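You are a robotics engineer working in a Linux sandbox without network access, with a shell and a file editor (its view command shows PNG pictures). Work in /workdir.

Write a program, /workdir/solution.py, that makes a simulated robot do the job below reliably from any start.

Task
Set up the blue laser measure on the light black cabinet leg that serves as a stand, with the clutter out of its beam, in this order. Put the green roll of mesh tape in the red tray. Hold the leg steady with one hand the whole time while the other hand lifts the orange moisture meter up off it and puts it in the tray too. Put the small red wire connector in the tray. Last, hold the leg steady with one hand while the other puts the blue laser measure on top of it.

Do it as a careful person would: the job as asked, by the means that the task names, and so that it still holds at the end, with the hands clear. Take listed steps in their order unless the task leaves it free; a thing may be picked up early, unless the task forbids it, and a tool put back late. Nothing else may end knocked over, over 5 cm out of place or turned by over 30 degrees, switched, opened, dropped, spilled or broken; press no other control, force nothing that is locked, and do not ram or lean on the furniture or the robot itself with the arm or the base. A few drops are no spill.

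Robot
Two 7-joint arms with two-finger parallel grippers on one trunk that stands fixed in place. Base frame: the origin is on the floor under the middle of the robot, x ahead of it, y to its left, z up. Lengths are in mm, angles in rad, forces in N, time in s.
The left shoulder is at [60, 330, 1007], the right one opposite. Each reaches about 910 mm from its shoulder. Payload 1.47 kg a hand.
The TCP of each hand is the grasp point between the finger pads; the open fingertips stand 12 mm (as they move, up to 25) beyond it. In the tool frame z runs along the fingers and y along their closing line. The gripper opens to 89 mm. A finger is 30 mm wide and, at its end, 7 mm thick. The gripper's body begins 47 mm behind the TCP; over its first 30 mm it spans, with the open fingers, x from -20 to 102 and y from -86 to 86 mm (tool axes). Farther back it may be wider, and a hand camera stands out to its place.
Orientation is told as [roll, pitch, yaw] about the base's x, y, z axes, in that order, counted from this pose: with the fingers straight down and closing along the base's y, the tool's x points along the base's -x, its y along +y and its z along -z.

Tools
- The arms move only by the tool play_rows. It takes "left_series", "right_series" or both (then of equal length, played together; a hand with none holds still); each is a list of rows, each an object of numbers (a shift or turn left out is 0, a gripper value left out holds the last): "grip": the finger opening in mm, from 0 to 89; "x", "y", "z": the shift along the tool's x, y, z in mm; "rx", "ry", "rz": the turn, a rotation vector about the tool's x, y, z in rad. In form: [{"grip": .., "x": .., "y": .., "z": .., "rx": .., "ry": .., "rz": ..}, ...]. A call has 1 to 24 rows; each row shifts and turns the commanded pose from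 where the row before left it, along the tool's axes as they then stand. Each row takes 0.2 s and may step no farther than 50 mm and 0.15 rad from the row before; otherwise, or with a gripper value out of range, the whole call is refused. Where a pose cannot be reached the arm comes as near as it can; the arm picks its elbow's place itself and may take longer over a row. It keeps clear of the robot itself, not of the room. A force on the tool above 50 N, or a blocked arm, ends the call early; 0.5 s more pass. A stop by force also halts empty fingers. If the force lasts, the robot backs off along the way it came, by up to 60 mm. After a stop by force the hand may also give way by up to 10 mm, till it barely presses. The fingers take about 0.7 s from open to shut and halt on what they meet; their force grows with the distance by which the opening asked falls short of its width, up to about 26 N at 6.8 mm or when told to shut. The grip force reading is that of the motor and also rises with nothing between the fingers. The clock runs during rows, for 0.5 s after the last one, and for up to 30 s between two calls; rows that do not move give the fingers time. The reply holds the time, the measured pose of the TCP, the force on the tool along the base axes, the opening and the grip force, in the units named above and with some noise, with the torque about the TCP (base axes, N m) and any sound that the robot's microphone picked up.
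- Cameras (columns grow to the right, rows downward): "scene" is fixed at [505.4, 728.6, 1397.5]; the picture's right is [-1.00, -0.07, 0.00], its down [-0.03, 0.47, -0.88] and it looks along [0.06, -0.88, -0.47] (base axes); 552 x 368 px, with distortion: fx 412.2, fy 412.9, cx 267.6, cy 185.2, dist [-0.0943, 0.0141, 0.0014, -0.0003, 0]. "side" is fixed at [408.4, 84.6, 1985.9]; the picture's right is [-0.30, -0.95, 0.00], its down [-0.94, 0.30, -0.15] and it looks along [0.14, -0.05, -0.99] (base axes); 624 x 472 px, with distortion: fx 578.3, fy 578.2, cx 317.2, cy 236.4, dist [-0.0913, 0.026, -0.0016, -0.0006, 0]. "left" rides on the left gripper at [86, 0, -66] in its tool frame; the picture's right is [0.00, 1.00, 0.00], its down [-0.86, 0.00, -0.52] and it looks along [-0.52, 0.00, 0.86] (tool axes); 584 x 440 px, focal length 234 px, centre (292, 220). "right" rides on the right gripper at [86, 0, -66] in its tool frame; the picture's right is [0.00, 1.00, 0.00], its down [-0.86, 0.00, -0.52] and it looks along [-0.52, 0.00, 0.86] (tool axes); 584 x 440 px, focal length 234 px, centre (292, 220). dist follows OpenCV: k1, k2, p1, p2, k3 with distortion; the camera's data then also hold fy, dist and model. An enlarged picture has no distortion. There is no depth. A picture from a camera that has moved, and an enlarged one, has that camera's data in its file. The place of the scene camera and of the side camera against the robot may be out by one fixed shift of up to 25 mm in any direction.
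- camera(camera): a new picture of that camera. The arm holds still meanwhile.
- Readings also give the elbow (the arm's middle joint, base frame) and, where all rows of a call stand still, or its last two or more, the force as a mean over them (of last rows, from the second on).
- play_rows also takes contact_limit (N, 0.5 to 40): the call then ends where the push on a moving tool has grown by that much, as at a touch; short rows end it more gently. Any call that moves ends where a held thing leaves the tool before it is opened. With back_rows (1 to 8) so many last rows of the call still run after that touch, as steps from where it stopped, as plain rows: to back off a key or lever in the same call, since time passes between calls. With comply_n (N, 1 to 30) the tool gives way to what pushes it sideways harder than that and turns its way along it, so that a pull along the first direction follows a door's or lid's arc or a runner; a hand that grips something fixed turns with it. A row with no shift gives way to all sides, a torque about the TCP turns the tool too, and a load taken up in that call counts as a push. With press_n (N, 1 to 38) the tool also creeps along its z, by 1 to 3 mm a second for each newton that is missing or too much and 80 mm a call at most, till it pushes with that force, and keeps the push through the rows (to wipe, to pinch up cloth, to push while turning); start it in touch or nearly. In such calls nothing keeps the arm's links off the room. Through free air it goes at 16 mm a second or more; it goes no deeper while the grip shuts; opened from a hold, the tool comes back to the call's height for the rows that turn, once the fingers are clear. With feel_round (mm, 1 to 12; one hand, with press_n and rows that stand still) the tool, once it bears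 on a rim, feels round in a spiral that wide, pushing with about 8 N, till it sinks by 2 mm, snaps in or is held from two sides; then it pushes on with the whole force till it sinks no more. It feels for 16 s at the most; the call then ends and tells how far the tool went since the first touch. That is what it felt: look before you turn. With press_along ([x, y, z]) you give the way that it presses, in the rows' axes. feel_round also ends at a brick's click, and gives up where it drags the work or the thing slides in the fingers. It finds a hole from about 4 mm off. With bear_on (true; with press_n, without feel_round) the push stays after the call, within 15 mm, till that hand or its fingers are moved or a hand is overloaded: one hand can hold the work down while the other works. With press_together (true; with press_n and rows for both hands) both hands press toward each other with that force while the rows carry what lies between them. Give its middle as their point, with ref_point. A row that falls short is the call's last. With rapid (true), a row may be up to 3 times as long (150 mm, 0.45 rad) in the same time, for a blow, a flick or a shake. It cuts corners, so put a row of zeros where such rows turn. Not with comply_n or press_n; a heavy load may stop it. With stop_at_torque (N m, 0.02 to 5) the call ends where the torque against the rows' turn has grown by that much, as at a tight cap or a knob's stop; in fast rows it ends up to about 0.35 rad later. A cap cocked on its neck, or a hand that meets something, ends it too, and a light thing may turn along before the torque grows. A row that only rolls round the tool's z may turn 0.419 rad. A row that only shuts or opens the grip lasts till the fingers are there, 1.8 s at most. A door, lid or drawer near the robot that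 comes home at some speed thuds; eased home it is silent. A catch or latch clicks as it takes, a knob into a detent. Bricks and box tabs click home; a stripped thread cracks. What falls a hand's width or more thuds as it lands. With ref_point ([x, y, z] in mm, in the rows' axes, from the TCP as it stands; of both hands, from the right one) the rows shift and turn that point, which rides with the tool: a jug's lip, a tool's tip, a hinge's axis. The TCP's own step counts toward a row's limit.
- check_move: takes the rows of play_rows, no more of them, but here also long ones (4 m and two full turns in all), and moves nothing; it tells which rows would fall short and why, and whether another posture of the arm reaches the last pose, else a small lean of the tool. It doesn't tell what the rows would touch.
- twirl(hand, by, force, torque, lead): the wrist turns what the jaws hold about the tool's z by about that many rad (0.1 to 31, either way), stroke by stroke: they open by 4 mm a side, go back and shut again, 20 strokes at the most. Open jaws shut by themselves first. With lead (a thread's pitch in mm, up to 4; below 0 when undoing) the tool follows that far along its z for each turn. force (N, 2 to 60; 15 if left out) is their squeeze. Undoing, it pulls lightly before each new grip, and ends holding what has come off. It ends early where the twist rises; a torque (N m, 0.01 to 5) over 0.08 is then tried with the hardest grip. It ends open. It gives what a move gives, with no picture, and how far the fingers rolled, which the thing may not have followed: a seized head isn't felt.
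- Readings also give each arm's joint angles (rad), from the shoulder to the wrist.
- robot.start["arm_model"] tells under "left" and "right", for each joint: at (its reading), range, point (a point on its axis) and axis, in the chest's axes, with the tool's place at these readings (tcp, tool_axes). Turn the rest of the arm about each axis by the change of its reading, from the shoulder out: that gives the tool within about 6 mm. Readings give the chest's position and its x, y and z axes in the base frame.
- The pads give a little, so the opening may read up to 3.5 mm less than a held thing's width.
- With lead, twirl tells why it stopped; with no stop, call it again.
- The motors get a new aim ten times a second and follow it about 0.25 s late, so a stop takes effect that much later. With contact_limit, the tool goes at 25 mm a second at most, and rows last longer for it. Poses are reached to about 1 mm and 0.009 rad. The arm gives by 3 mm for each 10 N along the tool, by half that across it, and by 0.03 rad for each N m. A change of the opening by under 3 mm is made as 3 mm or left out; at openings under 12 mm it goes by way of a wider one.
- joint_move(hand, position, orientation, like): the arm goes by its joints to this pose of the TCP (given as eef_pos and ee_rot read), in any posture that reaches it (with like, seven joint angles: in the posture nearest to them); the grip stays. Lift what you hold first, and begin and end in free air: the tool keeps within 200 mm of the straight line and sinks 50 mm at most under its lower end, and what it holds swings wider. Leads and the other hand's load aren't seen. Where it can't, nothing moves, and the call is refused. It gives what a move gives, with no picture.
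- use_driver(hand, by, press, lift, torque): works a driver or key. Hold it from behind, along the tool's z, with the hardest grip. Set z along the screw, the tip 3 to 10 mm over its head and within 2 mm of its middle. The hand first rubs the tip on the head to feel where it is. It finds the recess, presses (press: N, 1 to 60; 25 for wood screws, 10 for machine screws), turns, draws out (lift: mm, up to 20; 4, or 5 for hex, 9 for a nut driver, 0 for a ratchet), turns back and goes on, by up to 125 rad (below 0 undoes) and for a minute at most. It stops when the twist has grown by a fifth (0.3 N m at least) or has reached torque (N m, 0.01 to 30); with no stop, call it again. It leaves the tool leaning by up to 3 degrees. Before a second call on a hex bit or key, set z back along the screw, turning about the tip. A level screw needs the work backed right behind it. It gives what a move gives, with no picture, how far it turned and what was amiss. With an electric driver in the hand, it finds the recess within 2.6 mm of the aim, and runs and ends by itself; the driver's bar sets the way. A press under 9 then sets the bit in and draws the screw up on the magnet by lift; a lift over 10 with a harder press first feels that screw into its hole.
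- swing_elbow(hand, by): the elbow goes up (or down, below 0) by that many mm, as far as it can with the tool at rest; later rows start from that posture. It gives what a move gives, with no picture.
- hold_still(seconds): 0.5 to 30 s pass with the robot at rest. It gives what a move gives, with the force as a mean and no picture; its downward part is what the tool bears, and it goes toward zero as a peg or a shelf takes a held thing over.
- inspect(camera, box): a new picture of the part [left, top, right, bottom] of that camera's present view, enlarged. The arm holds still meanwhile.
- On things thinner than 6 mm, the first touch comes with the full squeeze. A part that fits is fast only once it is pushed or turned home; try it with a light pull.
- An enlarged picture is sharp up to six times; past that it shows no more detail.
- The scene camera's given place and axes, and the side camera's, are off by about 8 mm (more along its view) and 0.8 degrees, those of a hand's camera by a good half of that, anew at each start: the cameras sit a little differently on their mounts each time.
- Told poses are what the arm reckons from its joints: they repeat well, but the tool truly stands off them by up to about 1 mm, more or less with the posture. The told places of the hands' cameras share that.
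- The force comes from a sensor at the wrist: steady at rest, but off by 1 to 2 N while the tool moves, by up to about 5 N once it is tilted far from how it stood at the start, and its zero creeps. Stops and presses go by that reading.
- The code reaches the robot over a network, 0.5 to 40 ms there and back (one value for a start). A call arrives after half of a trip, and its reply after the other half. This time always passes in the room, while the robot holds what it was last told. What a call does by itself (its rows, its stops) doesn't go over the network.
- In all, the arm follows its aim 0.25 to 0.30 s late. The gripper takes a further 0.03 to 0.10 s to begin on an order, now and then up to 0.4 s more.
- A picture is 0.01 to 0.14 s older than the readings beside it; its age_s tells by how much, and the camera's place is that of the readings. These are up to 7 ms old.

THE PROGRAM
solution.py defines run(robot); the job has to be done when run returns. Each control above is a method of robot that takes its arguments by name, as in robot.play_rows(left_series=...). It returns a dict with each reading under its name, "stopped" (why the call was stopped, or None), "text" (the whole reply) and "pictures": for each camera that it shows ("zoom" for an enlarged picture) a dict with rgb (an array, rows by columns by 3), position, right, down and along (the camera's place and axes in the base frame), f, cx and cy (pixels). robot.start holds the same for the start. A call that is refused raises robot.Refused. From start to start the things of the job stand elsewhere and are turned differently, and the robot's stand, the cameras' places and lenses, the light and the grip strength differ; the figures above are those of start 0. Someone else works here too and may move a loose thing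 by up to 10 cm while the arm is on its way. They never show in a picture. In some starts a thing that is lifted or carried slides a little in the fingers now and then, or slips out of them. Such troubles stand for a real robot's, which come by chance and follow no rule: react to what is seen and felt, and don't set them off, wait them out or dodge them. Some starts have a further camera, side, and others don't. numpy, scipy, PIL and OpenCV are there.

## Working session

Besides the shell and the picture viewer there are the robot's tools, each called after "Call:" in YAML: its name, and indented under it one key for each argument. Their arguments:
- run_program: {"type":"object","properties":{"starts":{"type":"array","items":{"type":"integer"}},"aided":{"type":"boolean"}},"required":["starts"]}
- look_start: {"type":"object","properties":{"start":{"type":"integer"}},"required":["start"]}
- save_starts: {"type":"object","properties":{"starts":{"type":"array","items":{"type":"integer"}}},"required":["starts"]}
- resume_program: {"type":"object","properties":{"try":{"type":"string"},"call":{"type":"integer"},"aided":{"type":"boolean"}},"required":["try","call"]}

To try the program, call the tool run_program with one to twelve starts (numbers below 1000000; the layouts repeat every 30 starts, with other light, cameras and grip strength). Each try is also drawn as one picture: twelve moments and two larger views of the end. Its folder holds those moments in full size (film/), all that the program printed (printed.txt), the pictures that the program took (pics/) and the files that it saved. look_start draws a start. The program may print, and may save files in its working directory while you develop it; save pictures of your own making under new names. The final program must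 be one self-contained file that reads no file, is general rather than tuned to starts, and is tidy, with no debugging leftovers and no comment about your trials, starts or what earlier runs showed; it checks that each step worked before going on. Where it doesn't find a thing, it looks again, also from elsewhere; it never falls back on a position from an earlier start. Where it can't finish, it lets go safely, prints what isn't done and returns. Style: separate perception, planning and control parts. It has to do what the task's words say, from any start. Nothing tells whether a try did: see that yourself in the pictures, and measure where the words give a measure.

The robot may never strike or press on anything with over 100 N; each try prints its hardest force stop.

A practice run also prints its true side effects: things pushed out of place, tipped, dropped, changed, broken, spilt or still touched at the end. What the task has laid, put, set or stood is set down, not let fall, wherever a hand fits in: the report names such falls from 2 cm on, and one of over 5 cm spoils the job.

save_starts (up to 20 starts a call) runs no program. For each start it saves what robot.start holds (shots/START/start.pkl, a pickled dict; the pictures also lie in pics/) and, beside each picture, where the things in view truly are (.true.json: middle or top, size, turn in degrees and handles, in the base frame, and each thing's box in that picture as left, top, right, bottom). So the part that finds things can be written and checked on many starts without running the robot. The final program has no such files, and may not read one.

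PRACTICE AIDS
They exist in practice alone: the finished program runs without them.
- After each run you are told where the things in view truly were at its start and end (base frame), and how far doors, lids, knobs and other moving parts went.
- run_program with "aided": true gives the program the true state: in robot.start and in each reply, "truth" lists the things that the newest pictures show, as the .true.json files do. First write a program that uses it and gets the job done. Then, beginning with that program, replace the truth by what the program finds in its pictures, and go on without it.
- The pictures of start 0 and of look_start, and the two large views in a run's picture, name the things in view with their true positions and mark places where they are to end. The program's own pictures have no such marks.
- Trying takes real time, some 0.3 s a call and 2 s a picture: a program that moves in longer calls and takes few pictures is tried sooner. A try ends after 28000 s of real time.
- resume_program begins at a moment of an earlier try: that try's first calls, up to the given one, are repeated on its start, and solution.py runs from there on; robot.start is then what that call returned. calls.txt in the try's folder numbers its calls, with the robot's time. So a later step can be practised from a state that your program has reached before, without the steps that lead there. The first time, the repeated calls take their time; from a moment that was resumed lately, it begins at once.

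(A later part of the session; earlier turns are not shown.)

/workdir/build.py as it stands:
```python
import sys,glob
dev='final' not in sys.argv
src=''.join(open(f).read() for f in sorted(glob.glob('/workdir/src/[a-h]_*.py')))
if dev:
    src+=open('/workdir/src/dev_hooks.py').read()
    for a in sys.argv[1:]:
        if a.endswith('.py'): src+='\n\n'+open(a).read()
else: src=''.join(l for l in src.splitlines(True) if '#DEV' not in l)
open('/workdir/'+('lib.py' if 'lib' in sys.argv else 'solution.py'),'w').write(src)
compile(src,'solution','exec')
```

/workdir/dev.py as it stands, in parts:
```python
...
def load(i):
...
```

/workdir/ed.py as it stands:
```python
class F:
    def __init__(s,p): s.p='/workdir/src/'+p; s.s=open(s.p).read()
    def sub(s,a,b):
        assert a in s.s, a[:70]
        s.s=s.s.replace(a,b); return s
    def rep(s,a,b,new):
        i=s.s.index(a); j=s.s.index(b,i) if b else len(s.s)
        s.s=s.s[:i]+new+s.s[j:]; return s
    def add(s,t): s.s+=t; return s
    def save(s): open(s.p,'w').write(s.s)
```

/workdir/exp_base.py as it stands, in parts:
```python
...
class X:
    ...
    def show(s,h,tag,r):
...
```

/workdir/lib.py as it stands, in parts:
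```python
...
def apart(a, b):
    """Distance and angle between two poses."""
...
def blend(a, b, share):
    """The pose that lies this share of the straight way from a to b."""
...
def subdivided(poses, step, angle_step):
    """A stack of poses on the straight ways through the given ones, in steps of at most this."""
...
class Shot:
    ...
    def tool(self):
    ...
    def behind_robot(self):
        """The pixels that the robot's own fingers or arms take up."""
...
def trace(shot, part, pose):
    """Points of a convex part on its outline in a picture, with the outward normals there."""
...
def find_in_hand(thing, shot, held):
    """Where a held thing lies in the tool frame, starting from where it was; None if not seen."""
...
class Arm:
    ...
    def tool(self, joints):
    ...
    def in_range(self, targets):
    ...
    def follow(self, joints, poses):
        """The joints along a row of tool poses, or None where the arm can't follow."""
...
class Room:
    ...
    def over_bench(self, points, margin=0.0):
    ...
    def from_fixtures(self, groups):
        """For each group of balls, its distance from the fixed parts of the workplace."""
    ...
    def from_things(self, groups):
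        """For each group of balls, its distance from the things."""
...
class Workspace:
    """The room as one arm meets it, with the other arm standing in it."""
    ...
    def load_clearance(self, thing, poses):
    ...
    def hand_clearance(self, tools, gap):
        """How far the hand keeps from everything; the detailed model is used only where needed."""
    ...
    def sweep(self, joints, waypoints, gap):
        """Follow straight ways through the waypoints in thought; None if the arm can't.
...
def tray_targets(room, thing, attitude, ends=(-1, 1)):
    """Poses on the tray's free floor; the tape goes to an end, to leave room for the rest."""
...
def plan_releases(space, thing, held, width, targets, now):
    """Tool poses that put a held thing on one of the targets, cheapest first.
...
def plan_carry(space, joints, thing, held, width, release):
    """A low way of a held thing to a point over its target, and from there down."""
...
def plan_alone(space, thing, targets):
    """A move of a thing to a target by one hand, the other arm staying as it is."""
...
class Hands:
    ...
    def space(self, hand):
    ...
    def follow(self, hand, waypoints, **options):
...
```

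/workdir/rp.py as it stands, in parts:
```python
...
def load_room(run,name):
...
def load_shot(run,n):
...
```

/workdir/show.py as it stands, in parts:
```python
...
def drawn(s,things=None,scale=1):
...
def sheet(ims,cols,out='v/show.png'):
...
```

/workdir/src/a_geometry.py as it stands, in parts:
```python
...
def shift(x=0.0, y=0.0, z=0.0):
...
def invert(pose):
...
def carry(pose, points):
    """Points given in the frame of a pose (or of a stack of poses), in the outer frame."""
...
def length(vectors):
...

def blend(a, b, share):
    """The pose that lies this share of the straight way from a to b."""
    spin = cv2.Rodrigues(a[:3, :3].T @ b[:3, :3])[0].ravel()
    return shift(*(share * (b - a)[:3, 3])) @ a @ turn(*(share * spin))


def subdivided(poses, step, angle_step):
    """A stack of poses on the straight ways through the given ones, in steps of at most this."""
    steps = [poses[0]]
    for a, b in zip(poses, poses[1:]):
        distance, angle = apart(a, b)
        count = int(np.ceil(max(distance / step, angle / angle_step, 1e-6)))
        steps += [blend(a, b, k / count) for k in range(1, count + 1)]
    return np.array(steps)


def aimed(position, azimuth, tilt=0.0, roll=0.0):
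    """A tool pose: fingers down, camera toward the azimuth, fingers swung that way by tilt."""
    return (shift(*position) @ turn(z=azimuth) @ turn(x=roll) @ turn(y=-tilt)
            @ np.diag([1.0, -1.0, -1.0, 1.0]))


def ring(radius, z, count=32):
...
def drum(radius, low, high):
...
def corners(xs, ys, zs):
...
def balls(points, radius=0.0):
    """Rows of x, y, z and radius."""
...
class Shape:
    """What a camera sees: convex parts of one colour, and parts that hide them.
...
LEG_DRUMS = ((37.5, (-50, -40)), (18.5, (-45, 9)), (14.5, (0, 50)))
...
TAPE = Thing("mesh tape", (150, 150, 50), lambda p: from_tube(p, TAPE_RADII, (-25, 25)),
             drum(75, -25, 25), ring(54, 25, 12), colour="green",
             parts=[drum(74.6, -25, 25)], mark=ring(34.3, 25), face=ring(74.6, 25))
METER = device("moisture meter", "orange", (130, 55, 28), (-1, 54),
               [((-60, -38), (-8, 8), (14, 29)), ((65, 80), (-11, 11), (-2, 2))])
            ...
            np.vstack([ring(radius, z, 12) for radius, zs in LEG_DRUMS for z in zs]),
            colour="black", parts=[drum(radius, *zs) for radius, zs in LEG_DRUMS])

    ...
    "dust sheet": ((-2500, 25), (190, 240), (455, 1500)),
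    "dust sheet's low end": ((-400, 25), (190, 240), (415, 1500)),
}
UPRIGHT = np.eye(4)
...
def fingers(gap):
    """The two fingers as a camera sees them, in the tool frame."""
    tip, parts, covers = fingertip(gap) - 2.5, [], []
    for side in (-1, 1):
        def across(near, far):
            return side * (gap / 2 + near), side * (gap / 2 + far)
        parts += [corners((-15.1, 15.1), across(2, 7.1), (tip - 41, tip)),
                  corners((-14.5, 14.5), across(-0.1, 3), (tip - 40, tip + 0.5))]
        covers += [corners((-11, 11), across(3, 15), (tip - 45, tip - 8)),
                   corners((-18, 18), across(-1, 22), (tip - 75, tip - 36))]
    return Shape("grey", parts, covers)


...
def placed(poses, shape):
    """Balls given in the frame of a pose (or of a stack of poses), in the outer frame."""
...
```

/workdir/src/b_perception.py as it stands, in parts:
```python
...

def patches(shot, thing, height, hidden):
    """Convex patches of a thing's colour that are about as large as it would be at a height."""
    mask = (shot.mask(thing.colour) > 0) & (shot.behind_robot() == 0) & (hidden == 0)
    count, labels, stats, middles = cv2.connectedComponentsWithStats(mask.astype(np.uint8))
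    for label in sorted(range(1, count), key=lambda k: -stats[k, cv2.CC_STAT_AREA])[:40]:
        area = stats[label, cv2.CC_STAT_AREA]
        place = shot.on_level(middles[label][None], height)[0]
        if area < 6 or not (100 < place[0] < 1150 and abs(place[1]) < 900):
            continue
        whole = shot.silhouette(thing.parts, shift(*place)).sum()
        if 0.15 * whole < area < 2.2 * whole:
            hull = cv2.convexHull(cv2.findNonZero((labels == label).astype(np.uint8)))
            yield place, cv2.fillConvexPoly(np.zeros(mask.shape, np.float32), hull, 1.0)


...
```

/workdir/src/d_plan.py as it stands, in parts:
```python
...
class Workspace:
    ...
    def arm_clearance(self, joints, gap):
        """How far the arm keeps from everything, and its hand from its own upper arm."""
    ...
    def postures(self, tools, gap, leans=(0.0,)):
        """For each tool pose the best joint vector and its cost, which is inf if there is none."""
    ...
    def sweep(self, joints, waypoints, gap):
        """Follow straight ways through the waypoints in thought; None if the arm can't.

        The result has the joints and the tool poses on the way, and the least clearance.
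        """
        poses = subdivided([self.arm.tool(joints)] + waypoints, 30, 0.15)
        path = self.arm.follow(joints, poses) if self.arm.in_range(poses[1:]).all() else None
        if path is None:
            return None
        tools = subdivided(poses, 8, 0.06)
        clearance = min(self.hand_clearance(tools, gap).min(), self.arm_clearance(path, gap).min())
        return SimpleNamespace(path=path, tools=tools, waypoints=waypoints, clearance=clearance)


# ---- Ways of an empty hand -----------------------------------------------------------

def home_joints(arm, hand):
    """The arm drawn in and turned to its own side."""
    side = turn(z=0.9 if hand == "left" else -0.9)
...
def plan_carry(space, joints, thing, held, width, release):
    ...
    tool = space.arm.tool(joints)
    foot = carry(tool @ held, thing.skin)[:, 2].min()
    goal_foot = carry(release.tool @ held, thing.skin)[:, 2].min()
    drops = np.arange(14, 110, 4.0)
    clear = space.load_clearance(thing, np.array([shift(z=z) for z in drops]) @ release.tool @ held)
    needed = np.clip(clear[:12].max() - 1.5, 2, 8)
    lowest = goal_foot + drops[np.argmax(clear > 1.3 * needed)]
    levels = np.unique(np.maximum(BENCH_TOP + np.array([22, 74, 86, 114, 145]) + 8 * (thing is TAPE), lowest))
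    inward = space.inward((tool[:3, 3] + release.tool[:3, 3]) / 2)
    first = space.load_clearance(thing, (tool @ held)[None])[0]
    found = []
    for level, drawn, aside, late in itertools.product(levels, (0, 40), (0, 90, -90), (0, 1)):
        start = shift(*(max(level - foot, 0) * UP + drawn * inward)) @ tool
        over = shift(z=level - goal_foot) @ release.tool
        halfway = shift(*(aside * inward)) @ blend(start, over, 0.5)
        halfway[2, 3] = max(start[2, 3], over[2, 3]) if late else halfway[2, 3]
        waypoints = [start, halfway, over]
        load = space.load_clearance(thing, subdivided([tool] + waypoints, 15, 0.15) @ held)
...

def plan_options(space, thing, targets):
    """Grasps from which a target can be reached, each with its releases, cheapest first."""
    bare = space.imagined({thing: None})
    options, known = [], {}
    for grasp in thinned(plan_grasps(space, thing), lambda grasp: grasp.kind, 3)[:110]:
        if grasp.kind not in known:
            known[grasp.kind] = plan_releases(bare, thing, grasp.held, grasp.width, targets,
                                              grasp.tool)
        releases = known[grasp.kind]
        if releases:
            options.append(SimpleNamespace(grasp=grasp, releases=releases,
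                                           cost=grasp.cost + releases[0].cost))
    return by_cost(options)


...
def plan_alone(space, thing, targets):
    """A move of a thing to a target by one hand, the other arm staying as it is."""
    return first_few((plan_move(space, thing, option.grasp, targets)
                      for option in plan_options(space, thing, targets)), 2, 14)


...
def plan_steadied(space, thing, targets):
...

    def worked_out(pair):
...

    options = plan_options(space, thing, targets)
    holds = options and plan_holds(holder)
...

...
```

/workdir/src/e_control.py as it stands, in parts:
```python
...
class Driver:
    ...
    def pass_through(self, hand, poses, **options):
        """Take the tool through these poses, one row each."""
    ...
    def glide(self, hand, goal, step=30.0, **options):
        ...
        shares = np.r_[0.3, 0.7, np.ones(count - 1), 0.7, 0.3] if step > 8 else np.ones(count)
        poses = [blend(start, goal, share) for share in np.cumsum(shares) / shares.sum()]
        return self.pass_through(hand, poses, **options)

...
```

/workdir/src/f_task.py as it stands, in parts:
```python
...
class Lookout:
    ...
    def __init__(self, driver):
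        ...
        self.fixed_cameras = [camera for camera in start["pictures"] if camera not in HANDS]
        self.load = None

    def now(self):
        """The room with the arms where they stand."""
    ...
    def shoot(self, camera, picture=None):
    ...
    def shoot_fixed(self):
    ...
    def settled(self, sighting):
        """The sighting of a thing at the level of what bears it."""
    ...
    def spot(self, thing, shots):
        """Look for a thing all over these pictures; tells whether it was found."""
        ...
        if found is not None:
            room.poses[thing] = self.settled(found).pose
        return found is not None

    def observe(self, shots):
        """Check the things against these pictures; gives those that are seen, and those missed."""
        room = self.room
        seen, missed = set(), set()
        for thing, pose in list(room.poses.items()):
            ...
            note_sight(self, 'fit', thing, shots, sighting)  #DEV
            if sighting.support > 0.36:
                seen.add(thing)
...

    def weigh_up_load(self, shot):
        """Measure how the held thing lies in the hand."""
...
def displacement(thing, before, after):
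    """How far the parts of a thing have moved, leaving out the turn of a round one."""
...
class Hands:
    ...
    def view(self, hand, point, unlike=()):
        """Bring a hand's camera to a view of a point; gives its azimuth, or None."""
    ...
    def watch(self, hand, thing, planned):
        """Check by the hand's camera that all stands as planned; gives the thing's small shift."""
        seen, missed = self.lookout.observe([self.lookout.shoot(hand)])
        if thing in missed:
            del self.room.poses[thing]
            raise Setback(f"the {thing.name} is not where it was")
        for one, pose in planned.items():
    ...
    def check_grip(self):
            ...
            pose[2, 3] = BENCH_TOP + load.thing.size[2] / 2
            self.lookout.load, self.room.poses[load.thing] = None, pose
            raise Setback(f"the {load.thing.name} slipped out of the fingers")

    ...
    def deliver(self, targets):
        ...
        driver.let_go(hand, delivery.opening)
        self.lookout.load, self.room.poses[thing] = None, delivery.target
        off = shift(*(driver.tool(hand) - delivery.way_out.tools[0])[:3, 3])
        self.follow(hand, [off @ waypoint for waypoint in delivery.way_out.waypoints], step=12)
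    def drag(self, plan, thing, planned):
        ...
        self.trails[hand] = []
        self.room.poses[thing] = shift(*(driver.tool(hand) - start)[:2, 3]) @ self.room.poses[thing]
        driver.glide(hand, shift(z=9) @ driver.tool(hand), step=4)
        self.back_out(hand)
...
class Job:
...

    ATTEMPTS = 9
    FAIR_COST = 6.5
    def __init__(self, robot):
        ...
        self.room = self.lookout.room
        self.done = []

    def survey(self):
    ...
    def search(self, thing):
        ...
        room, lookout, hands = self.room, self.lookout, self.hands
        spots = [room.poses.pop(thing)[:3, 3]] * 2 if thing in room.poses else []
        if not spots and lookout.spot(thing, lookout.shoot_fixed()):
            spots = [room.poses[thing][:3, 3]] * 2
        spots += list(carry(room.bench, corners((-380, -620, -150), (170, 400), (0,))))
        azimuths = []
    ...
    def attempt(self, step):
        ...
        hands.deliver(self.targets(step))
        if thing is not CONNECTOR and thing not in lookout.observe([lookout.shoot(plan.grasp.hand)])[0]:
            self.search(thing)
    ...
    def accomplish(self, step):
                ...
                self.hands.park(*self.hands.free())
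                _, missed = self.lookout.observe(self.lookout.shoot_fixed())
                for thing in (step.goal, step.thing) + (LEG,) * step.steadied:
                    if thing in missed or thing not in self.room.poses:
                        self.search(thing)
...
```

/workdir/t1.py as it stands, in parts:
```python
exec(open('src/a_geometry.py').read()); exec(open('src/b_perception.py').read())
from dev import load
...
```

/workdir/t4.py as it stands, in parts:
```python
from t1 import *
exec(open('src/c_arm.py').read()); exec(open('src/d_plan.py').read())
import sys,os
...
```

View /workdir/v/show.png

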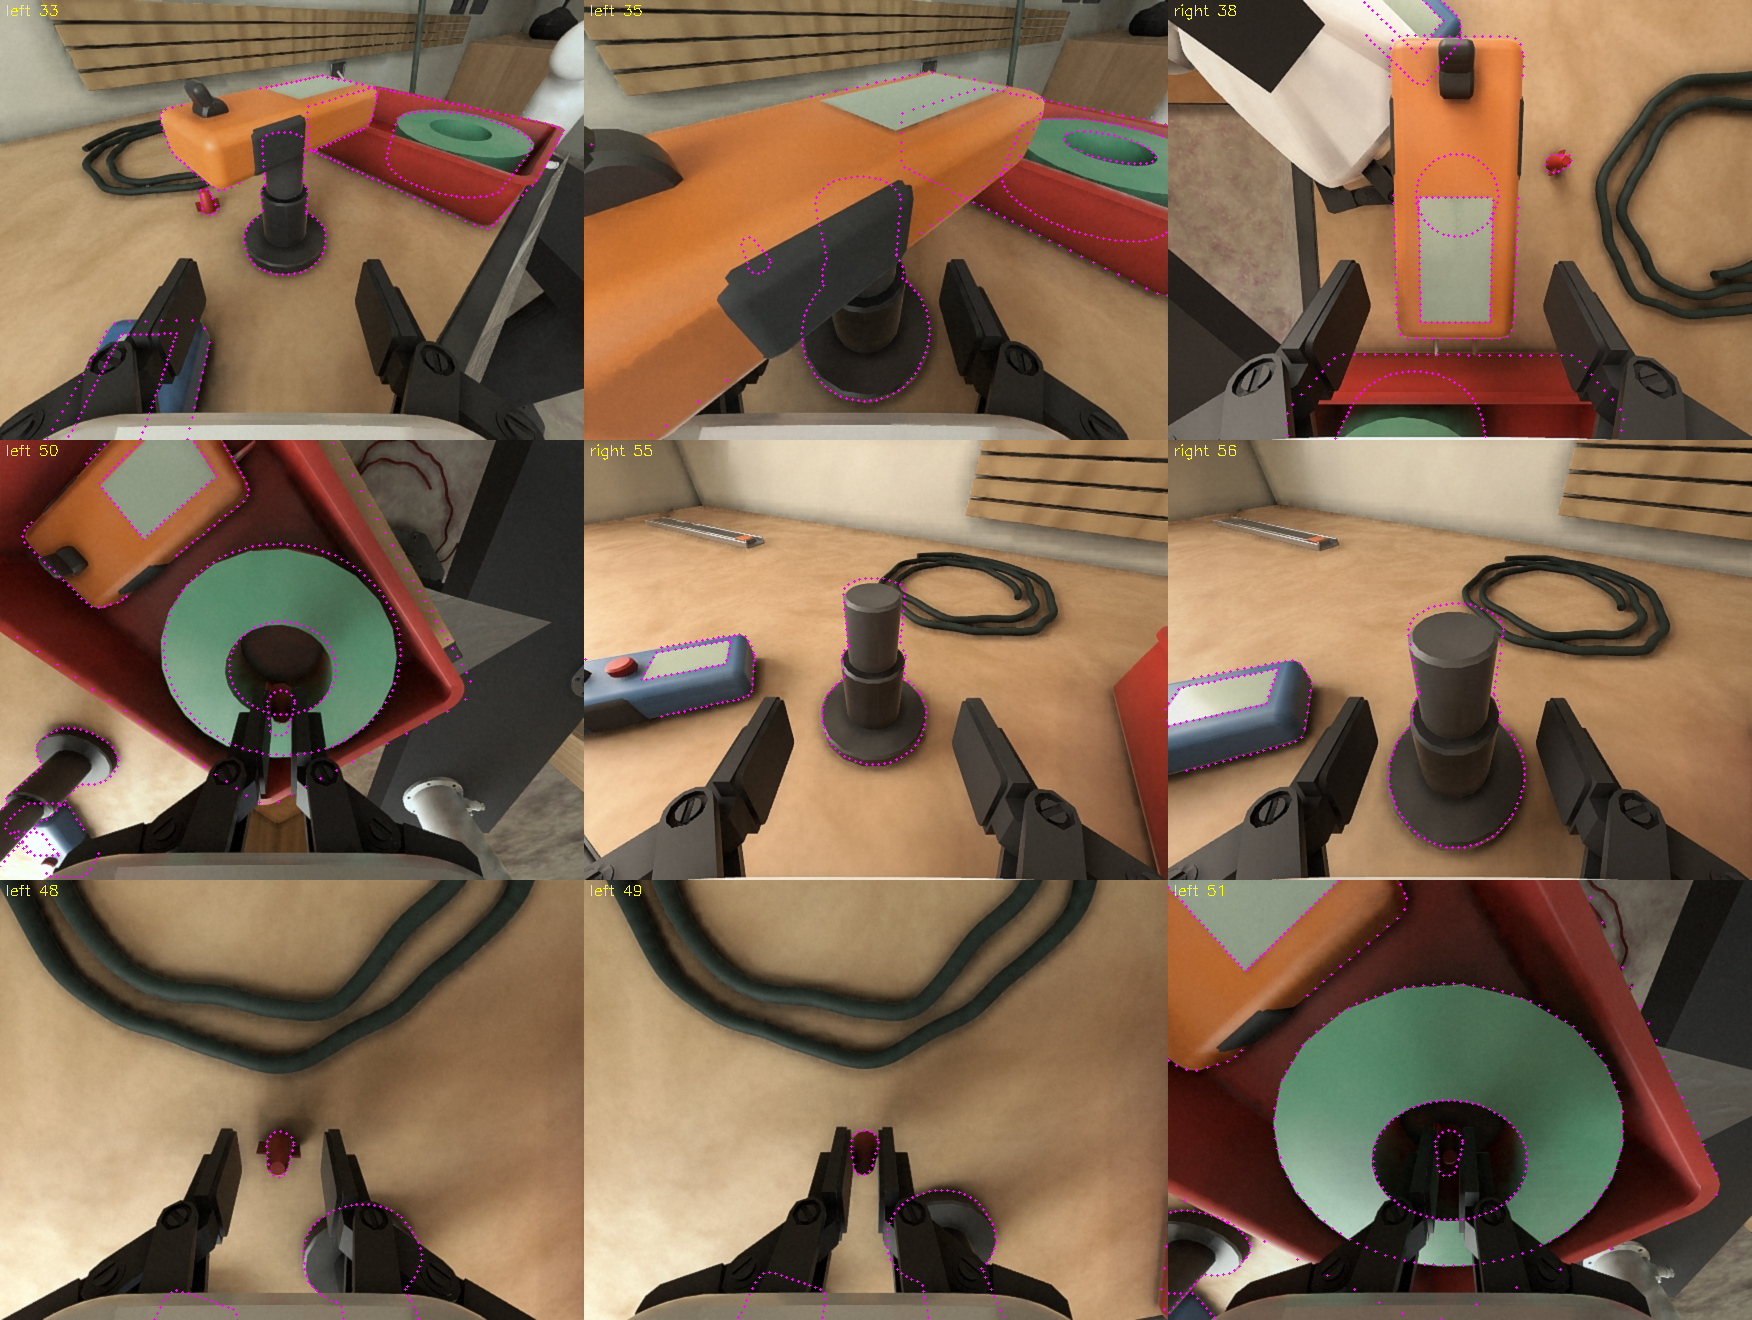

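```bash
cd /workdir && python - <<'EOF'
from ed import F
F('a_geometry.py').sub('''colour="black", parts=[drum(radius, *zs) for radius, zs in LEG_DRUMS])''','''colour="black", parts=[drum(37.5, -50, -41), drum(18.5, -45, 8),
                                   np.vstack([drum(14.5, 0, 47), ring(12.5, 49.5)])])''').sub('''    return Shape("grey", parts, covers)''','''    return Shape("grey", parts, covers + [corners((0, 33), (-52, 52), (-47, -44))])''').save()
EOF
cat > q2.py <<'EOF'
from rp import *
run='014_start2'
room=load_room(run,'s017'); s=load_shot(run,17); room.poses.pop(TAPE,None)
held0=invert(s.tool)@s.things[TAPE]
held=find_in_hand(TAPE,s,held0); print(held0[:3,3],held[:3,3],(s.tool@held))
sp=Workspace(room,'right'); J=room.stances['right'][0]
for e in (-1,1):
    T=tray_targets(room,TAPE,UPRIGHT,(e,))
    R=plan_releases(sp,TAPE,held,45,T,sp.arm.tool(J)); print(len(R),[round(r.cost,2) for r in R[:5]])
    for r in R[:4]: print(plan_carry(sp,J,TAPE,held,45,r) is not None)
print(sp.load_clearance(TAPE,(s.tool@held)[None]), sp.hand_clearance(s.tool[None],45))
import show; im=show.drawn(s,{TAPE:s.tool@held}); im[s.behind_robot()>0]//=2
s2=load_shot(run,50); im2=show.drawn(s2); im2[s2.behind_robot()>0]//=2
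show.sheet([im,im2],2)
EOF
python q2.py; sed -n '/PLAN 1/,/PLAN 2/p' runs/014_start2/trace.txt | cut -c1-170 | head -24
```

```text
[ -2.2 -51.8  10.2] [ -3.7 -50.8  20. ] [[   1.    -0.1    0.   660.3]
 [   0.1    1.     0.  -288.2]
 [  -0.    -0.     1.   917.1]
 [   0.     0.     0.     1. ]]
38 [np.float64(0.58), np.float64(0.58), np.float64(0.58), np.float64(0.69), np.float64(0.69)]
False
False
False
False
44 [np.float64(0.19), np.float64(0.19), np.float64(0.19), np.float64(0.21), np.float64(0.21)]
False
False
False
False
[-1.] [16.5]
 62.2| 102 PLAN 1 r 1.6(g0.6 t12 x53 o28|d0.9 sh0 cl4) None
 88.6| 102   > r play_ 1 [ 222.  -534.1 1056.5] F [ 0.1 -0.2  0.2] g 74.10   
 90.6| 102   > r joint 0 [ 429.2 -437.4 1094.9] F [ 0.2 -0.1  0.1] g 74.10  dq 0.01  
 92.0| 102   > r joint 0 [ 638.2 -340.1 1013.8] F [ 0.1 -0.2  0.1] g 74.10  dq 0.01  
 92.0| 102       fit tray r14 [447.3 -95.1 920. ] 135 up 1 sup 0.38 view 0.21 moved 2.69 err [-2.7  1.9 -0. ]
 92.0| 102       fit tape r14 [ 658.7 -287.5  915. ] 0 up 1 sup 0.95 view 0.91 moved 0.41 err [-0.3 -0.5 -0. ]
 95.1| 102   > r play_ 6 [ 650.1 -338.2  969.6] F [ 0.  -0.2  0.3] g 74.10   
 95.1| 102       fit tape r15 [ 659.1 -287.1  915. ] 0 up 1 sup 0.92 view 0.83 moved 0.58 err [ 0.1 -0.1 -0. ]
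 97.5| 102   > r play_ 6 [ 659.4 -338.3  925.4] F [-0.1  0.   0.4] g 74.10   
 97.5| 103       fit tape r16 [ 659.2 -286.9  915. ] -0 up 1 sup 0.56 view 0.54 moved 0.26 err [ 0.2  0.1 -0. ]
100.4| 103   > r play_ 9 [ 659.  -338.8  925.1] F [-0.3  0.   0.2] g 45.30   
100.4| 103 gripped mesh tape 45.30 46
101.5| 103   > r play_ 3 [ 659.2 -339.   937.9] F [-0.1 -0.1  0.1] g 46.00   
101.5| 103 in hand mesh tape 0.71 0.53 1 [ 0.  -0.6 -9.9] [-1.  -1.3 -3.2] s17 err [-0.9  0.1  1.8]
101.5| 109 SETBACK there is no way to set the mesh tape down
101.5| 109 in hand mesh tape 0.86 0.54 1 [ 2.2  0.6 -2.9] [1.  0.8 2.5] s18 err [-0.6  1.  -0.4]
101.5| 109 delivery 0.45 short 0 cl 16.89 [ 648.6 -297.5  915. ]
109.2| 109   > r play_ 5 [ 658.5 -338.3  968.7] F [ 0.1 -0.3 -1.7] g 44.90   
110.5| 109   > r play_ 4 [ 652.8 -343.8  968.7] F [-0.1 -0.2 -1.9] g 44.90   
111.9| 109   > r play_ 4 [ 645.3 -349.5  968.2] F [-0.1 -0.1 -2. ] g 44.90   
111.9| 109 in hand mesh tape 0.84 0.54 1 [-0.  0. -0.] [ 0.   0.1 -0.2] s19 err [ 0.3  0.4 -0.4]
113.5| 109   > r play_ 5 [ 644.4 -349.1  945. ] F [ 0.  -0.2 -1.5] g 44.90   
115.2| 109   > r play_ 8 [ 645.2 -348.3  939.1] F [-0.2 -0.2 -1.8] g 44.90  stopped in row 6 (right hand): the force on the tool changed by as much as was asked; the comm
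115.2| 109 set down True [0.1 1.  0.6]
```

View /workdir/v/show.png

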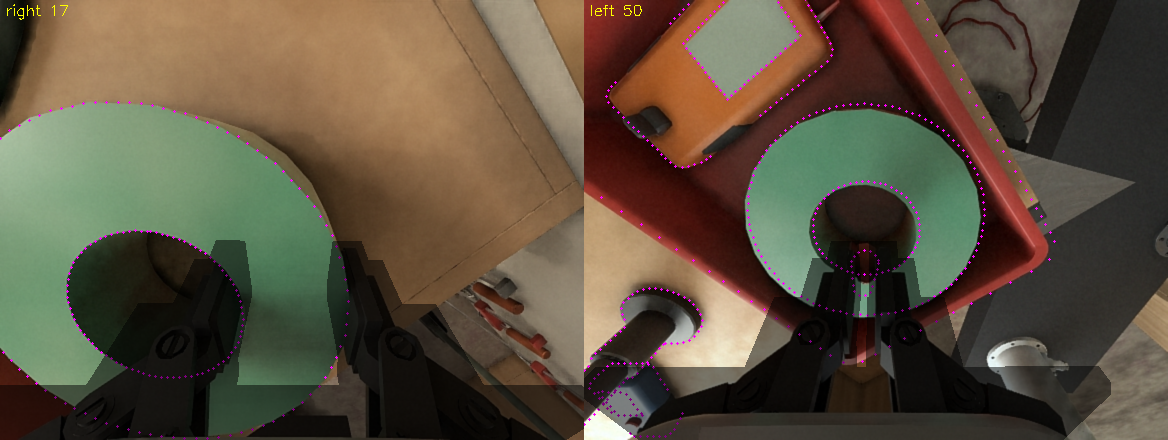

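```bash
cd /workdir && sed -i 's/corners((0, 33), (-52, 52), (-47, -44))/corners((0, 22), (-44, 44), (-49, -47))/' src/a_geometry.py && cat >> q2.py <<'EOF'
r=R[0]; tool=sp.arm.tool(J); thing=TAPE
drops = np.arange(14, 110, 4.0)
clear = sp.load_clearance(thing, np.array([shift(z=z) for z in drops]) @ r.tool @ held); print(clear)
for z in range(0,100,8): print(z,sp.load_clearance(TAPE,(shift(z=z)@tool@held)[None]),room.from_fixtures(placed((shift(z=z)@tool@held)[None],balls(TAPE.skin))),room.from_things(placed((shift(z=z)@tool@held)[None],balls(TAPE.skin))))
print(tool[:3,3], s.tool[:3,3], carry(tool@held,TAPE.skin)[:,2].min())
EOF
python q2.py | tail -15
```

```text
[ 6.2  6.2  6.2  6.2  6.2  6.2  6.2  6.2  6.2  6.2  6.2  6.2  6.2 10.  14.  18.  22.  25.  25.  25.  25.  25.  25.  25. ]
0 [-0.3] [-0.3] [25.]
8 [7.7] [7.7] [25.]
16 [15.7] [15.7] [25.]
24 [23.7] [23.7] [25.]
32 [25.] [25.] [25.]
40 [25.] [25.] [25.]
48 [25.] [25.] [25.]
56 [25.] [25.] [25.]
64 [25.] [25.] [25.]
72 [25.] [25.] [25.]
80 [25.] [25.] [25.]
88 [25.] [25.] [25.]
96 [25.] [25.] [25.]
[ 659.1 -338.3  938. ] [ 659.7 -339.   937.7] 889.700787512796
```

```bash
cd /workdir && cat >> q2.py <<'EOF'
print('----')
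for r in R[:40:3]:
    start=shift(z=90)@tool; over=shift(z=86)@r.tool
    wp=[start,blend(start,over,.5),over]
    res=sp.sweep(J,wp+[r.tool],45)
    print(r.cost,apart(r.tool,tool),res and res.clearance, sp.load_clearance(thing, subdivided([tool] + wp, 15, 0.15) @ held).min(),room.over_bench((wp[1] @ held)[None, :3, 3], 20), carry(invert(room.bench),(wp[1]@held)[None,:3,3]))
EOF
python q2.py | sed -n '/----/,$p'
```

```text
----
0.1879813669067617 (np.float64(322.10022561331147), np.float64(0.19509110198156515)) -13.239252903401585 -0.2992124872040449 [ True] [[-124.6  272.4  116.2]]
0.21460563950512518 (np.float64(314.6276155647139), np.float64(0.5418039727973266)) -12.995834428090348 -0.2992124872040449 [ True] [[-130.4  271.   116.3]]
0.2638510456756499 (np.float64(314.36906593473253), np.float64(0.8903409997194446)) -12.718064749475715 -0.2992124872040449 [ True] [[-131.3  268.   116.3]]
0.32780851638506103 (np.float64(321.1496026668664), np.float64(1.239163291166936)) -17.60221571331175 -0.2992124872040449 [ True] [[-131.3  263.3  116.3]]
0.4002076395127828 (np.float64(332.8451133678091), np.float64(1.5880821106534053)) -24.144570126255974 -0.2992124872040449 [ True] [[-127.2  257.3  116.4]]
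0.5276393486549986 (np.float64(317.95122298981096), np.float64(0.19509110198156515)) -13.14578890267444 -0.2992124872040449 [ True] [[-127.1  274.4  116.2]]
0.6691003338145926 (np.float64(316.4618330970151), np.float64(1.239163291166936)) -16.413744552122516 -0.2992124872040449 [ True] [[-128.8  265.3  116.3]]
0.7147123357302613 (np.float64(310.6316488627456), np.float64(0.5418039727973266)) -12.938374876815125 -0.2992124872040449 [ True] [[-130.4  273.   116.3]]
0.7644220449461261 (np.float64(310.3898947626039), np.float64(0.8903409997194446)) -12.712901776289343 -0.2992124872040449 [ True] [[-131.3  270.   116.3]]
0.8286209695693758 (np.float64(317.19721592417716), np.float64(1.239163291166936)) -17.81298159657728 -0.2992124872040449 [ True] [[-131.3  265.3  116.3]]
0.9018266589284081 (np.float64(328.052601769111), np.float64(1.5880821106534053)) -24.061244574104293 -0.2992124872040449 [ True] [[-124.7  259.3  116.4]]
1.1158980194363206 (np.float64(396.6551588673224), np.float64(1.5542118449670868)) -18.710519188435043 -0.2992124872040449 [ True] [[-141.7  274.6  116.1]]
1.276091945667645 (np.float64(396.8632742131141), np.float64(1.5542118449670868)) -17.56245435640713 -0.2992124872040449 [ True] [[-139.2  274.6  116.1]]
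1.4115180358739514 (np.float64(382.2570520599151), np.float64(1.2052991961245494)) -13.727868190706324 -0.2992124872040449 [ True] [[-138.4  273.   116.1]]
```

```bash
cd /workdir && python - <<'EOF'
from ed import F
F('a_geometry.py').sub('''"dust sheet's low end": ((-400, 25), (190, 240), (415, 1500)),''','''"dust sheet's low end": ((-400, 25), (197, 232), (423, 1500)),''').save()
F('d_plan.py').sub('''def plan_options(space, thing, targets):
    """Grasps from which a target can be reached, each with its releases, cheapest first."""''','''def plan_options(space, thing, targets, enough):
    """Grasps from which a target can be reached, each with its releases, cheapest first."""''').sub('''        if grasp.kind not in known:
''','''        if sum(option.cost < grasp.cost + 1.2 for option in options) >= enough:
            break
        if grasp.kind not in known:
''').sub('plan_options(space, thing, targets)), 2, 14)','plan_options(space, thing, targets, 14)), 2, 14)').sub('options = plan_options(space, thing, targets)','options = plan_options(space, thing, targets, 40)').save()
F('b_perception.py').sub('''def patches(''','''def doubt(sighting):
    """By about how many mm a sighting may be off, from its distance, slant and share in view."""
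    rays = np.array([(shot.pose - sighting.pose)[:3, 3] for shot in sighting.shots])
    slants = np.maximum(rays[:, 2] / length(rays), 0.2)
    return np.min((0.5 + length(rays) / 400) / slants) / np.sqrt(max(sighting.in_view, 0.1))


def patches(''').save()
F('f_task.py').sub('''        self.load = None

    def now''','''        self.doubts = {}
        self.lost = set()
        self.load = None

    def now''').sub('''            room.poses[thing] = self.settled(found).pose
        return found is not None
''','''            self.record(self.settled(found))
        return found is not None

    def record(self, sighting):
        thing = sighting.shape
        self.room.poses[thing], self.doubts[thing] = sighting.pose, doubt(sighting)
        self.lost.discard(thing)

    def expect(self, thing, pose):
        """Note where a thing should be after it was handled."""
        self.room.poses[thing], self.doubts[thing] = pose, np.inf
''').rep('''            if sighting.support > 0.36:''','''    def weigh_up_load''','''            if sighting.support > 0.38:
                seen.add(thing)
                moved = displacement(thing, pose, sighting.pose)
                if sighting.in_view > 0.3 and sighting.support > 0.45 and doubt(sighting) < max(
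                        1.3 * self.doubts.get(thing, 2.5), moved / 2.5):
                    self.record(sighting)
            elif sighting.in_view > 0.45 and self.spot(thing, shots):
                seen.add(thing)
            elif sighting.in_view > 0.45:
                self.lost.add(thing)
        self.lost -= seen
        return seen

''').sub('''"""Check the things against these pictures; gives those that are seen, and those missed."""
        room = self.room
        seen, missed = set(), set()''','''"""Check the things against these pictures; gives those that are seen."""
        room, seen = self.room, set()''').sub('''        seen, missed = self.lookout.observe([self.lookout.shoot(hand)])
        if thing in missed:
            del self.room.poses[thing]
''','''        self.lookout.observe([self.lookout.shoot(hand)])
        if thing in self.lookout.lost:
''').sub('''            self.lookout.load, self.room.poses[load.thing] = None, pose
''','''            self.lookout.load = None
            self.lookout.expect(load.thing, pose)
''').sub('''        self.lookout.load, self.room.poses[thing] = None, delivery.target
''','''        self.lookout.load = None
        self.lookout.expect(thing, delivery.target)
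''').sub('''        self.room.poses[thing] = shift(*(driver.tool(hand) - start)[:2, 3]) @ self.room.poses[thing]
''','''        self.lookout.expect(thing, shift(*(driver.tool(hand) - start)[:2, 3]) @ self.room.poses[thing])
''').rep('''        spots = [room.poses.pop(thing)[:3, 3]] * 2''','''        spots += list(carry''','''        if thing in lookout.lost or thing not in room.poses:
            lookout.spot(thing, lookout.shoot_fixed())
        spots = [room.poses[thing][:3, 3]] * 3 if thing in room.poses else []
''').sub('''lookout.observe([lookout.shoot(plan.grasp.hand)])[0]:''','''lookout.observe([lookout.shoot(plan.grasp.hand)]):''').sub('''                _, missed = self.lookout.observe(self.lookout.shoot_fixed())
''','''                self.lookout.observe(self.lookout.shoot_fixed())
''').sub('if thing in missed or thing not in self.room.poses:','if thing in self.lookout.lost or thing not in self.room.poses:').sub('''        self.done = []
''','''        self.tape_ends = (-1, 1)
        self.done = []
''').save()
EOF
cat > t9.py <<'EOF'
from rp import *
for run,name,thing,f in (('014_start2','p01',TAPE,plan_alone),('014_start2','p03',METER,plan_steadied),('014_start0','p01',TAPE,plan_alone)):
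    room=load_room(run,name); t0=time.time()
    p=f(Workspace(room,'right'),thing,tray_targets(room,thing,UPRIGHT)); print(p.cost,time.time()-t0)
EOF
python t9.py; python build.py; cat t1.py | head -40
```

```text
1.3336952279404595 10.153123617172241
3.633646859504439 4.773254632949829
1.0199455820161094 9.862539291381836
exec(open('src/a_geometry.py').read()); exec(open('src/b_perception.py').read())
from dev import load
import time,pickle
np.set_printoptions(precision=0,suppress=True,linewidth=200)
NAMES={TRAY:'punch list tray',TAPE:'mesh tape',METER:'moisture meter',LASER:'laser measure',CONNECTOR:'wire connector',LEG:'cabinet leg'}
def tpose(T,k): t=T[NAMES[k]]; return shift(*t['centre'])@turn(z=np.radians(t['yaw']))@shift(-7.5 if k is METER else 0)
if __name__=='__main__':
  out={}
  for i in range(40):
    s,T=load(i); t0=time.time(); m={c:np.zeros(6) for c in s['pictures']}
    shots=[Shot(c,p,m,s.get(c+'_finger_gap')) for c,p in s['pictures'].items()]
    line=f'{i:2d}'; known=[]
    for k in (TRAY,TAPE,METER,LASER):
        f=[(find(k,[sh],[(LEG_TOP if k is METER else BENCH_TOP,np.eye(4))]),sh) for sh in shots]
        line+=' |'+' '.join(sh.camera[:2]+'%.0f/%.0f/%d'%(*apart(r.pose,tpose(T,k))*np.array([1,0 if k.round else 57.3])%[1e9,180 if k is TRAY else 999],merit(r)*10) for r,sh in f if r)
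        known.append((k,max([r for r,sh in f if r],key=lambda r:merit(r)+.3*(r.shots[0].camera in HANDS)).pose))
    B=find_bench(shots,known); out[i]=B
    L=tpose(T,LEG); r=invert(L)@B
    print(line,' B',r[:2,3],'%.0f'%np.degrees(heading(r[:,0])),'%.1fs'%(time.time()-t0))
  pickle.dump(out,open('bench.pkl','wb'))
```

```bash
cd /workdir && cat > t9.py <<'EOF'
from rp import *
import cProfile,pstats
room=load_room('014_start2','p01'); pr=cProfile.Profile(); pr.enable()
p=plan_alone(Workspace(room,'right'),TAPE,tray_targets(room,TAPE,UPRIGHT,(1,)))
pr.disable(); pstats.Stats(pr).sort_stats('cumtime').print_stats(22)
EOF
python t9.py | cut -c1-130
```

```text
         435724 function calls (435499 primitive calls) in 1.113 seconds

   Ordered by: cumulative time
   List reduced from 358 to 22 due to restriction <22>

   ncalls  tottime  percall  cumtime  percall filename:lineno(function)
        1    0.000    0.000    1.109    1.109 /workdir/lib.py:1567(plan_alone)
        1    0.001    0.001    0.721    0.721 /workdir/lib.py:1533(plan_options)
        1    0.002    0.002    0.610    0.610 /workdir/lib.py:1288(plan_grasps)
      152    0.098    0.001    0.527    0.003 /workdir/lib.py:856(solve)
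        9    0.001    0.000    0.442    0.049 /workdir/lib.py:1080(postures)
       12    0.001    0.000    0.411    0.034 /workdir/lib.py:888(reach)
        1    0.000    0.000    0.387    0.387 /workdir/lib.py:1562(first_few)
     11/1    0.000    0.000    0.387    0.387 /workdir/lib.py:1019(cheapest)
     71/1    0.000    0.000    0.387    0.387 {built-in method builtins.min}
        3    0.000    0.000    0.387    0.129 /workdir/lib.py:1569(<genexpr>)
        2    0.000    0.000    0.387    0.194 /workdir/lib.py:1550(plan_move)
      261    0.002    0.000    0.332    0.001 /workdir/lib.py:1050(from_all)
       76    0.004    0.000    0.322    0.004 /workdir/lib.py:1057(hand_clearance)
        2    0.000    0.000    0.258    0.129 /workdir/lib.py:1511(plan_delivery)
        2    0.001    0.001    0.214    0.107 /workdir/lib.py:1474(plan_carry)
      262    0.074    0.000    0.176    0.001 /workdir/lib.py:981(from_things)
       12    0.000    0.000    0.166    0.014 /workdir/lib.py:1094(sweep)
     3385    0.138    0.000    0.138    0.000 {built-in method numpy._core._multiarray_umath.c_einsum}
        8    0.002    0.000    0.133    0.017 /workdir/lib.py:1417(plan_releases)
      263    0.039    0.000    0.123    0.000 /workdir/lib.py:969(from_fixtures)
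        2    0.000    0.000    0.118    0.059 /workdir/lib.py:1193(plan_way_in)
```

```bash
cd /workdir && sed -i 's/UPRIGHT,(1,))/UPRIGHT,(-1,))/' t9.py && python t9.py | cut -c1-130 | head -20
```

```text
         12641217 function calls (12639334 primitive calls) in 17.764 seconds

   Ordered by: cumulative time
   List reduced from 358 to 22 due to restriction <22>

   ncalls  tottime  percall  cumtime  percall filename:lineno(function)
        1    0.000    0.000   17.759   17.759 /workdir/lib.py:1567(plan_alone)
        1    0.000    0.000   17.059   17.059 /workdir/lib.py:1562(first_few)
     34/1    0.000    0.000   17.059   17.059 /workdir/lib.py:1019(cheapest)
   1646/1    0.002    0.000   17.059   17.059 {built-in method builtins.min}
        6    0.000    0.000   17.059    2.843 /workdir/lib.py:1569(<genexpr>)
        5    0.000    0.000   17.059    3.412 /workdir/lib.py:1550(plan_move)
        5    0.001    0.000   16.389    3.278 /workdir/lib.py:1511(plan_delivery)
       15    0.038    0.003   16.276    1.085 /workdir/lib.py:1474(plan_carry)
      656    0.022    0.000   14.550    0.022 /workdir/lib.py:1094(sweep)
    12159    2.097    0.000    9.474    0.001 /workdir/lib.py:856(solve)
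      656    0.072    0.000    9.127    0.014 /workdir/lib.py:902(follow)
     3633    0.020    0.000    3.746    0.001 /workdir/lib.py:1050(from_all)
     2124    0.092    0.000    3.173    0.001 /workdir/lib.py:89(subdivided)
    76548    0.752    0.000    2.719    0.000 /workdir/lib.py:83(blend)
```

```bash
cd /workdir && python - <<'EOF'
from ed import F
F('a_geometry.py').rep('def blend','def aimed','''def blend(a, b, share):
    """The pose that lies this share of the straight way from a to b; a stack for many shares."""
    share = np.asarray(share, float)[..., None]
    spin = cv2.Rodrigues(a[:3, :3].T @ b[:3, :3])[0].ravel()
    poses = np.tile(a, share.shape[:-1] + (1, 1))
    poses[..., :3, :3] = a[:3, :3] @ Rotation.from_rotvec(share * spin).as_matrix()
    poses[..., :3, 3] += share * (b - a)[:3, 3]
    return poses


def subdivided(poses, step, angle_step):
    """A stack of poses on the straight ways through the given ones, in steps of at most this."""
    steps = [poses[0][None]]
    for a, b in zip(poses, poses[1:]):
        distance, angle = apart(a, b)
        count = int(np.ceil(max(distance / step, angle / angle_step, 1e-6)))
        steps.append(blend(a, b, np.arange(1, count + 1) / count))
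    return np.concatenate(steps)


''').save()
F('d_plan.py').rep('''        poses = subdivided([self.arm.tool(joints)] + waypoints, 30, 0.15)''','''# ---- Ways of an empty''','''        poses = subdivided([self.arm.tool(joints)] + waypoints, 30, 0.15)
        if not self.arm.in_range(poses[1:]).all():
            return None
        tools = subdivided([poses[0]] + waypoints, 8, 0.06)
        clearance = self.hand_clearance(tools, gap).min()
        path = self.arm.follow(joints, poses) if clearance > 0 else None
        if path is None:
            return None
        clearance = min(clearance, self.arm_clearance(path, gap).min())
        return SimpleNamespace(path=path, tools=tools, waypoints=waypoints, clearance=clearance)


''').sub('''    inward = space.inward((tool[:3, 3] + release.tool[:3, 3]) / 2)
''','''    overs = np.array([shift(z=level - goal_foot) @ release.tool for level in levels])
    levels = levels[np.isfinite(space.postures(overs, width)[1])]
    inward = space.inward((tool[:3, 3] + release.tool[:3, 3]) / 2)
''').save()
F('e_control.py').sub('''        poses = [blend(start, goal, share) for share in np.cumsum(shares) / shares.sum()]
        return self.pass_through(hand, poses, **options)''','''        return self.pass_through(hand, blend(start, goal, np.cumsum(shares) / shares.sum()), **options)''').save()
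EOF
python t9.py | cut -c1-130 | head -20; python build.py
```

```text
         3082300 function calls (3081213 primitive calls) in 4.886 seconds

   Ordered by: cumulative time
   List reduced from 363 to 22 due to restriction <22>

   ncalls  tottime  percall  cumtime  percall filename:lineno(function)
        1    0.000    0.000    4.880    4.880 /workdir/lib.py:1576(plan_alone)
        1    0.000    0.000    4.207    4.207 /workdir/lib.py:1571(first_few)
     34/1    0.000    0.000    4.207    4.207 /workdir/lib.py:1023(cheapest)
    850/1    0.001    0.000    4.207    4.207 {built-in method builtins.min}
        6    0.000    0.000    4.207    0.701 /workdir/lib.py:1578(<genexpr>)
        5    0.000    0.000    4.207    0.841 /workdir/lib.py:1559(plan_move)
        5    0.000    0.000    3.601    0.720 /workdir/lib.py:1520(plan_delivery)
       15    0.019    0.001    3.502    0.233 /workdir/lib.py:1481(plan_carry)
      380    0.005    0.000    2.799    0.007 /workdir/lib.py:1098(sweep)
     2079    0.009    0.000    2.001    0.001 /workdir/lib.py:1054(from_all)
     2038    0.386    0.000    1.856    0.001 /workdir/lib.py:860(solve)
      136    0.012    0.000    1.416    0.010 /workdir/lib.py:906(follow)
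      580    0.014    0.000    1.408    0.002 /workdir/lib.py:1061(hand_clearance)
     2080    0.341    0.000    1.019    0.000 /workdir/lib.py:985(from_things)
```

```bash
cd /workdir && sed -i 's/ATTEMPTS = 9/ATTEMPTS = 6/' src/f_task.py && python build.py && cat > tr.sh <<'EOF'
# tr.sh RUN: the main lines of a trace
grep -v "  fit \|  > \| bench \|clutter" runs/$1/trace.txt | cut -c1-${2:-150}
EOF
```

```text
(no output)
```

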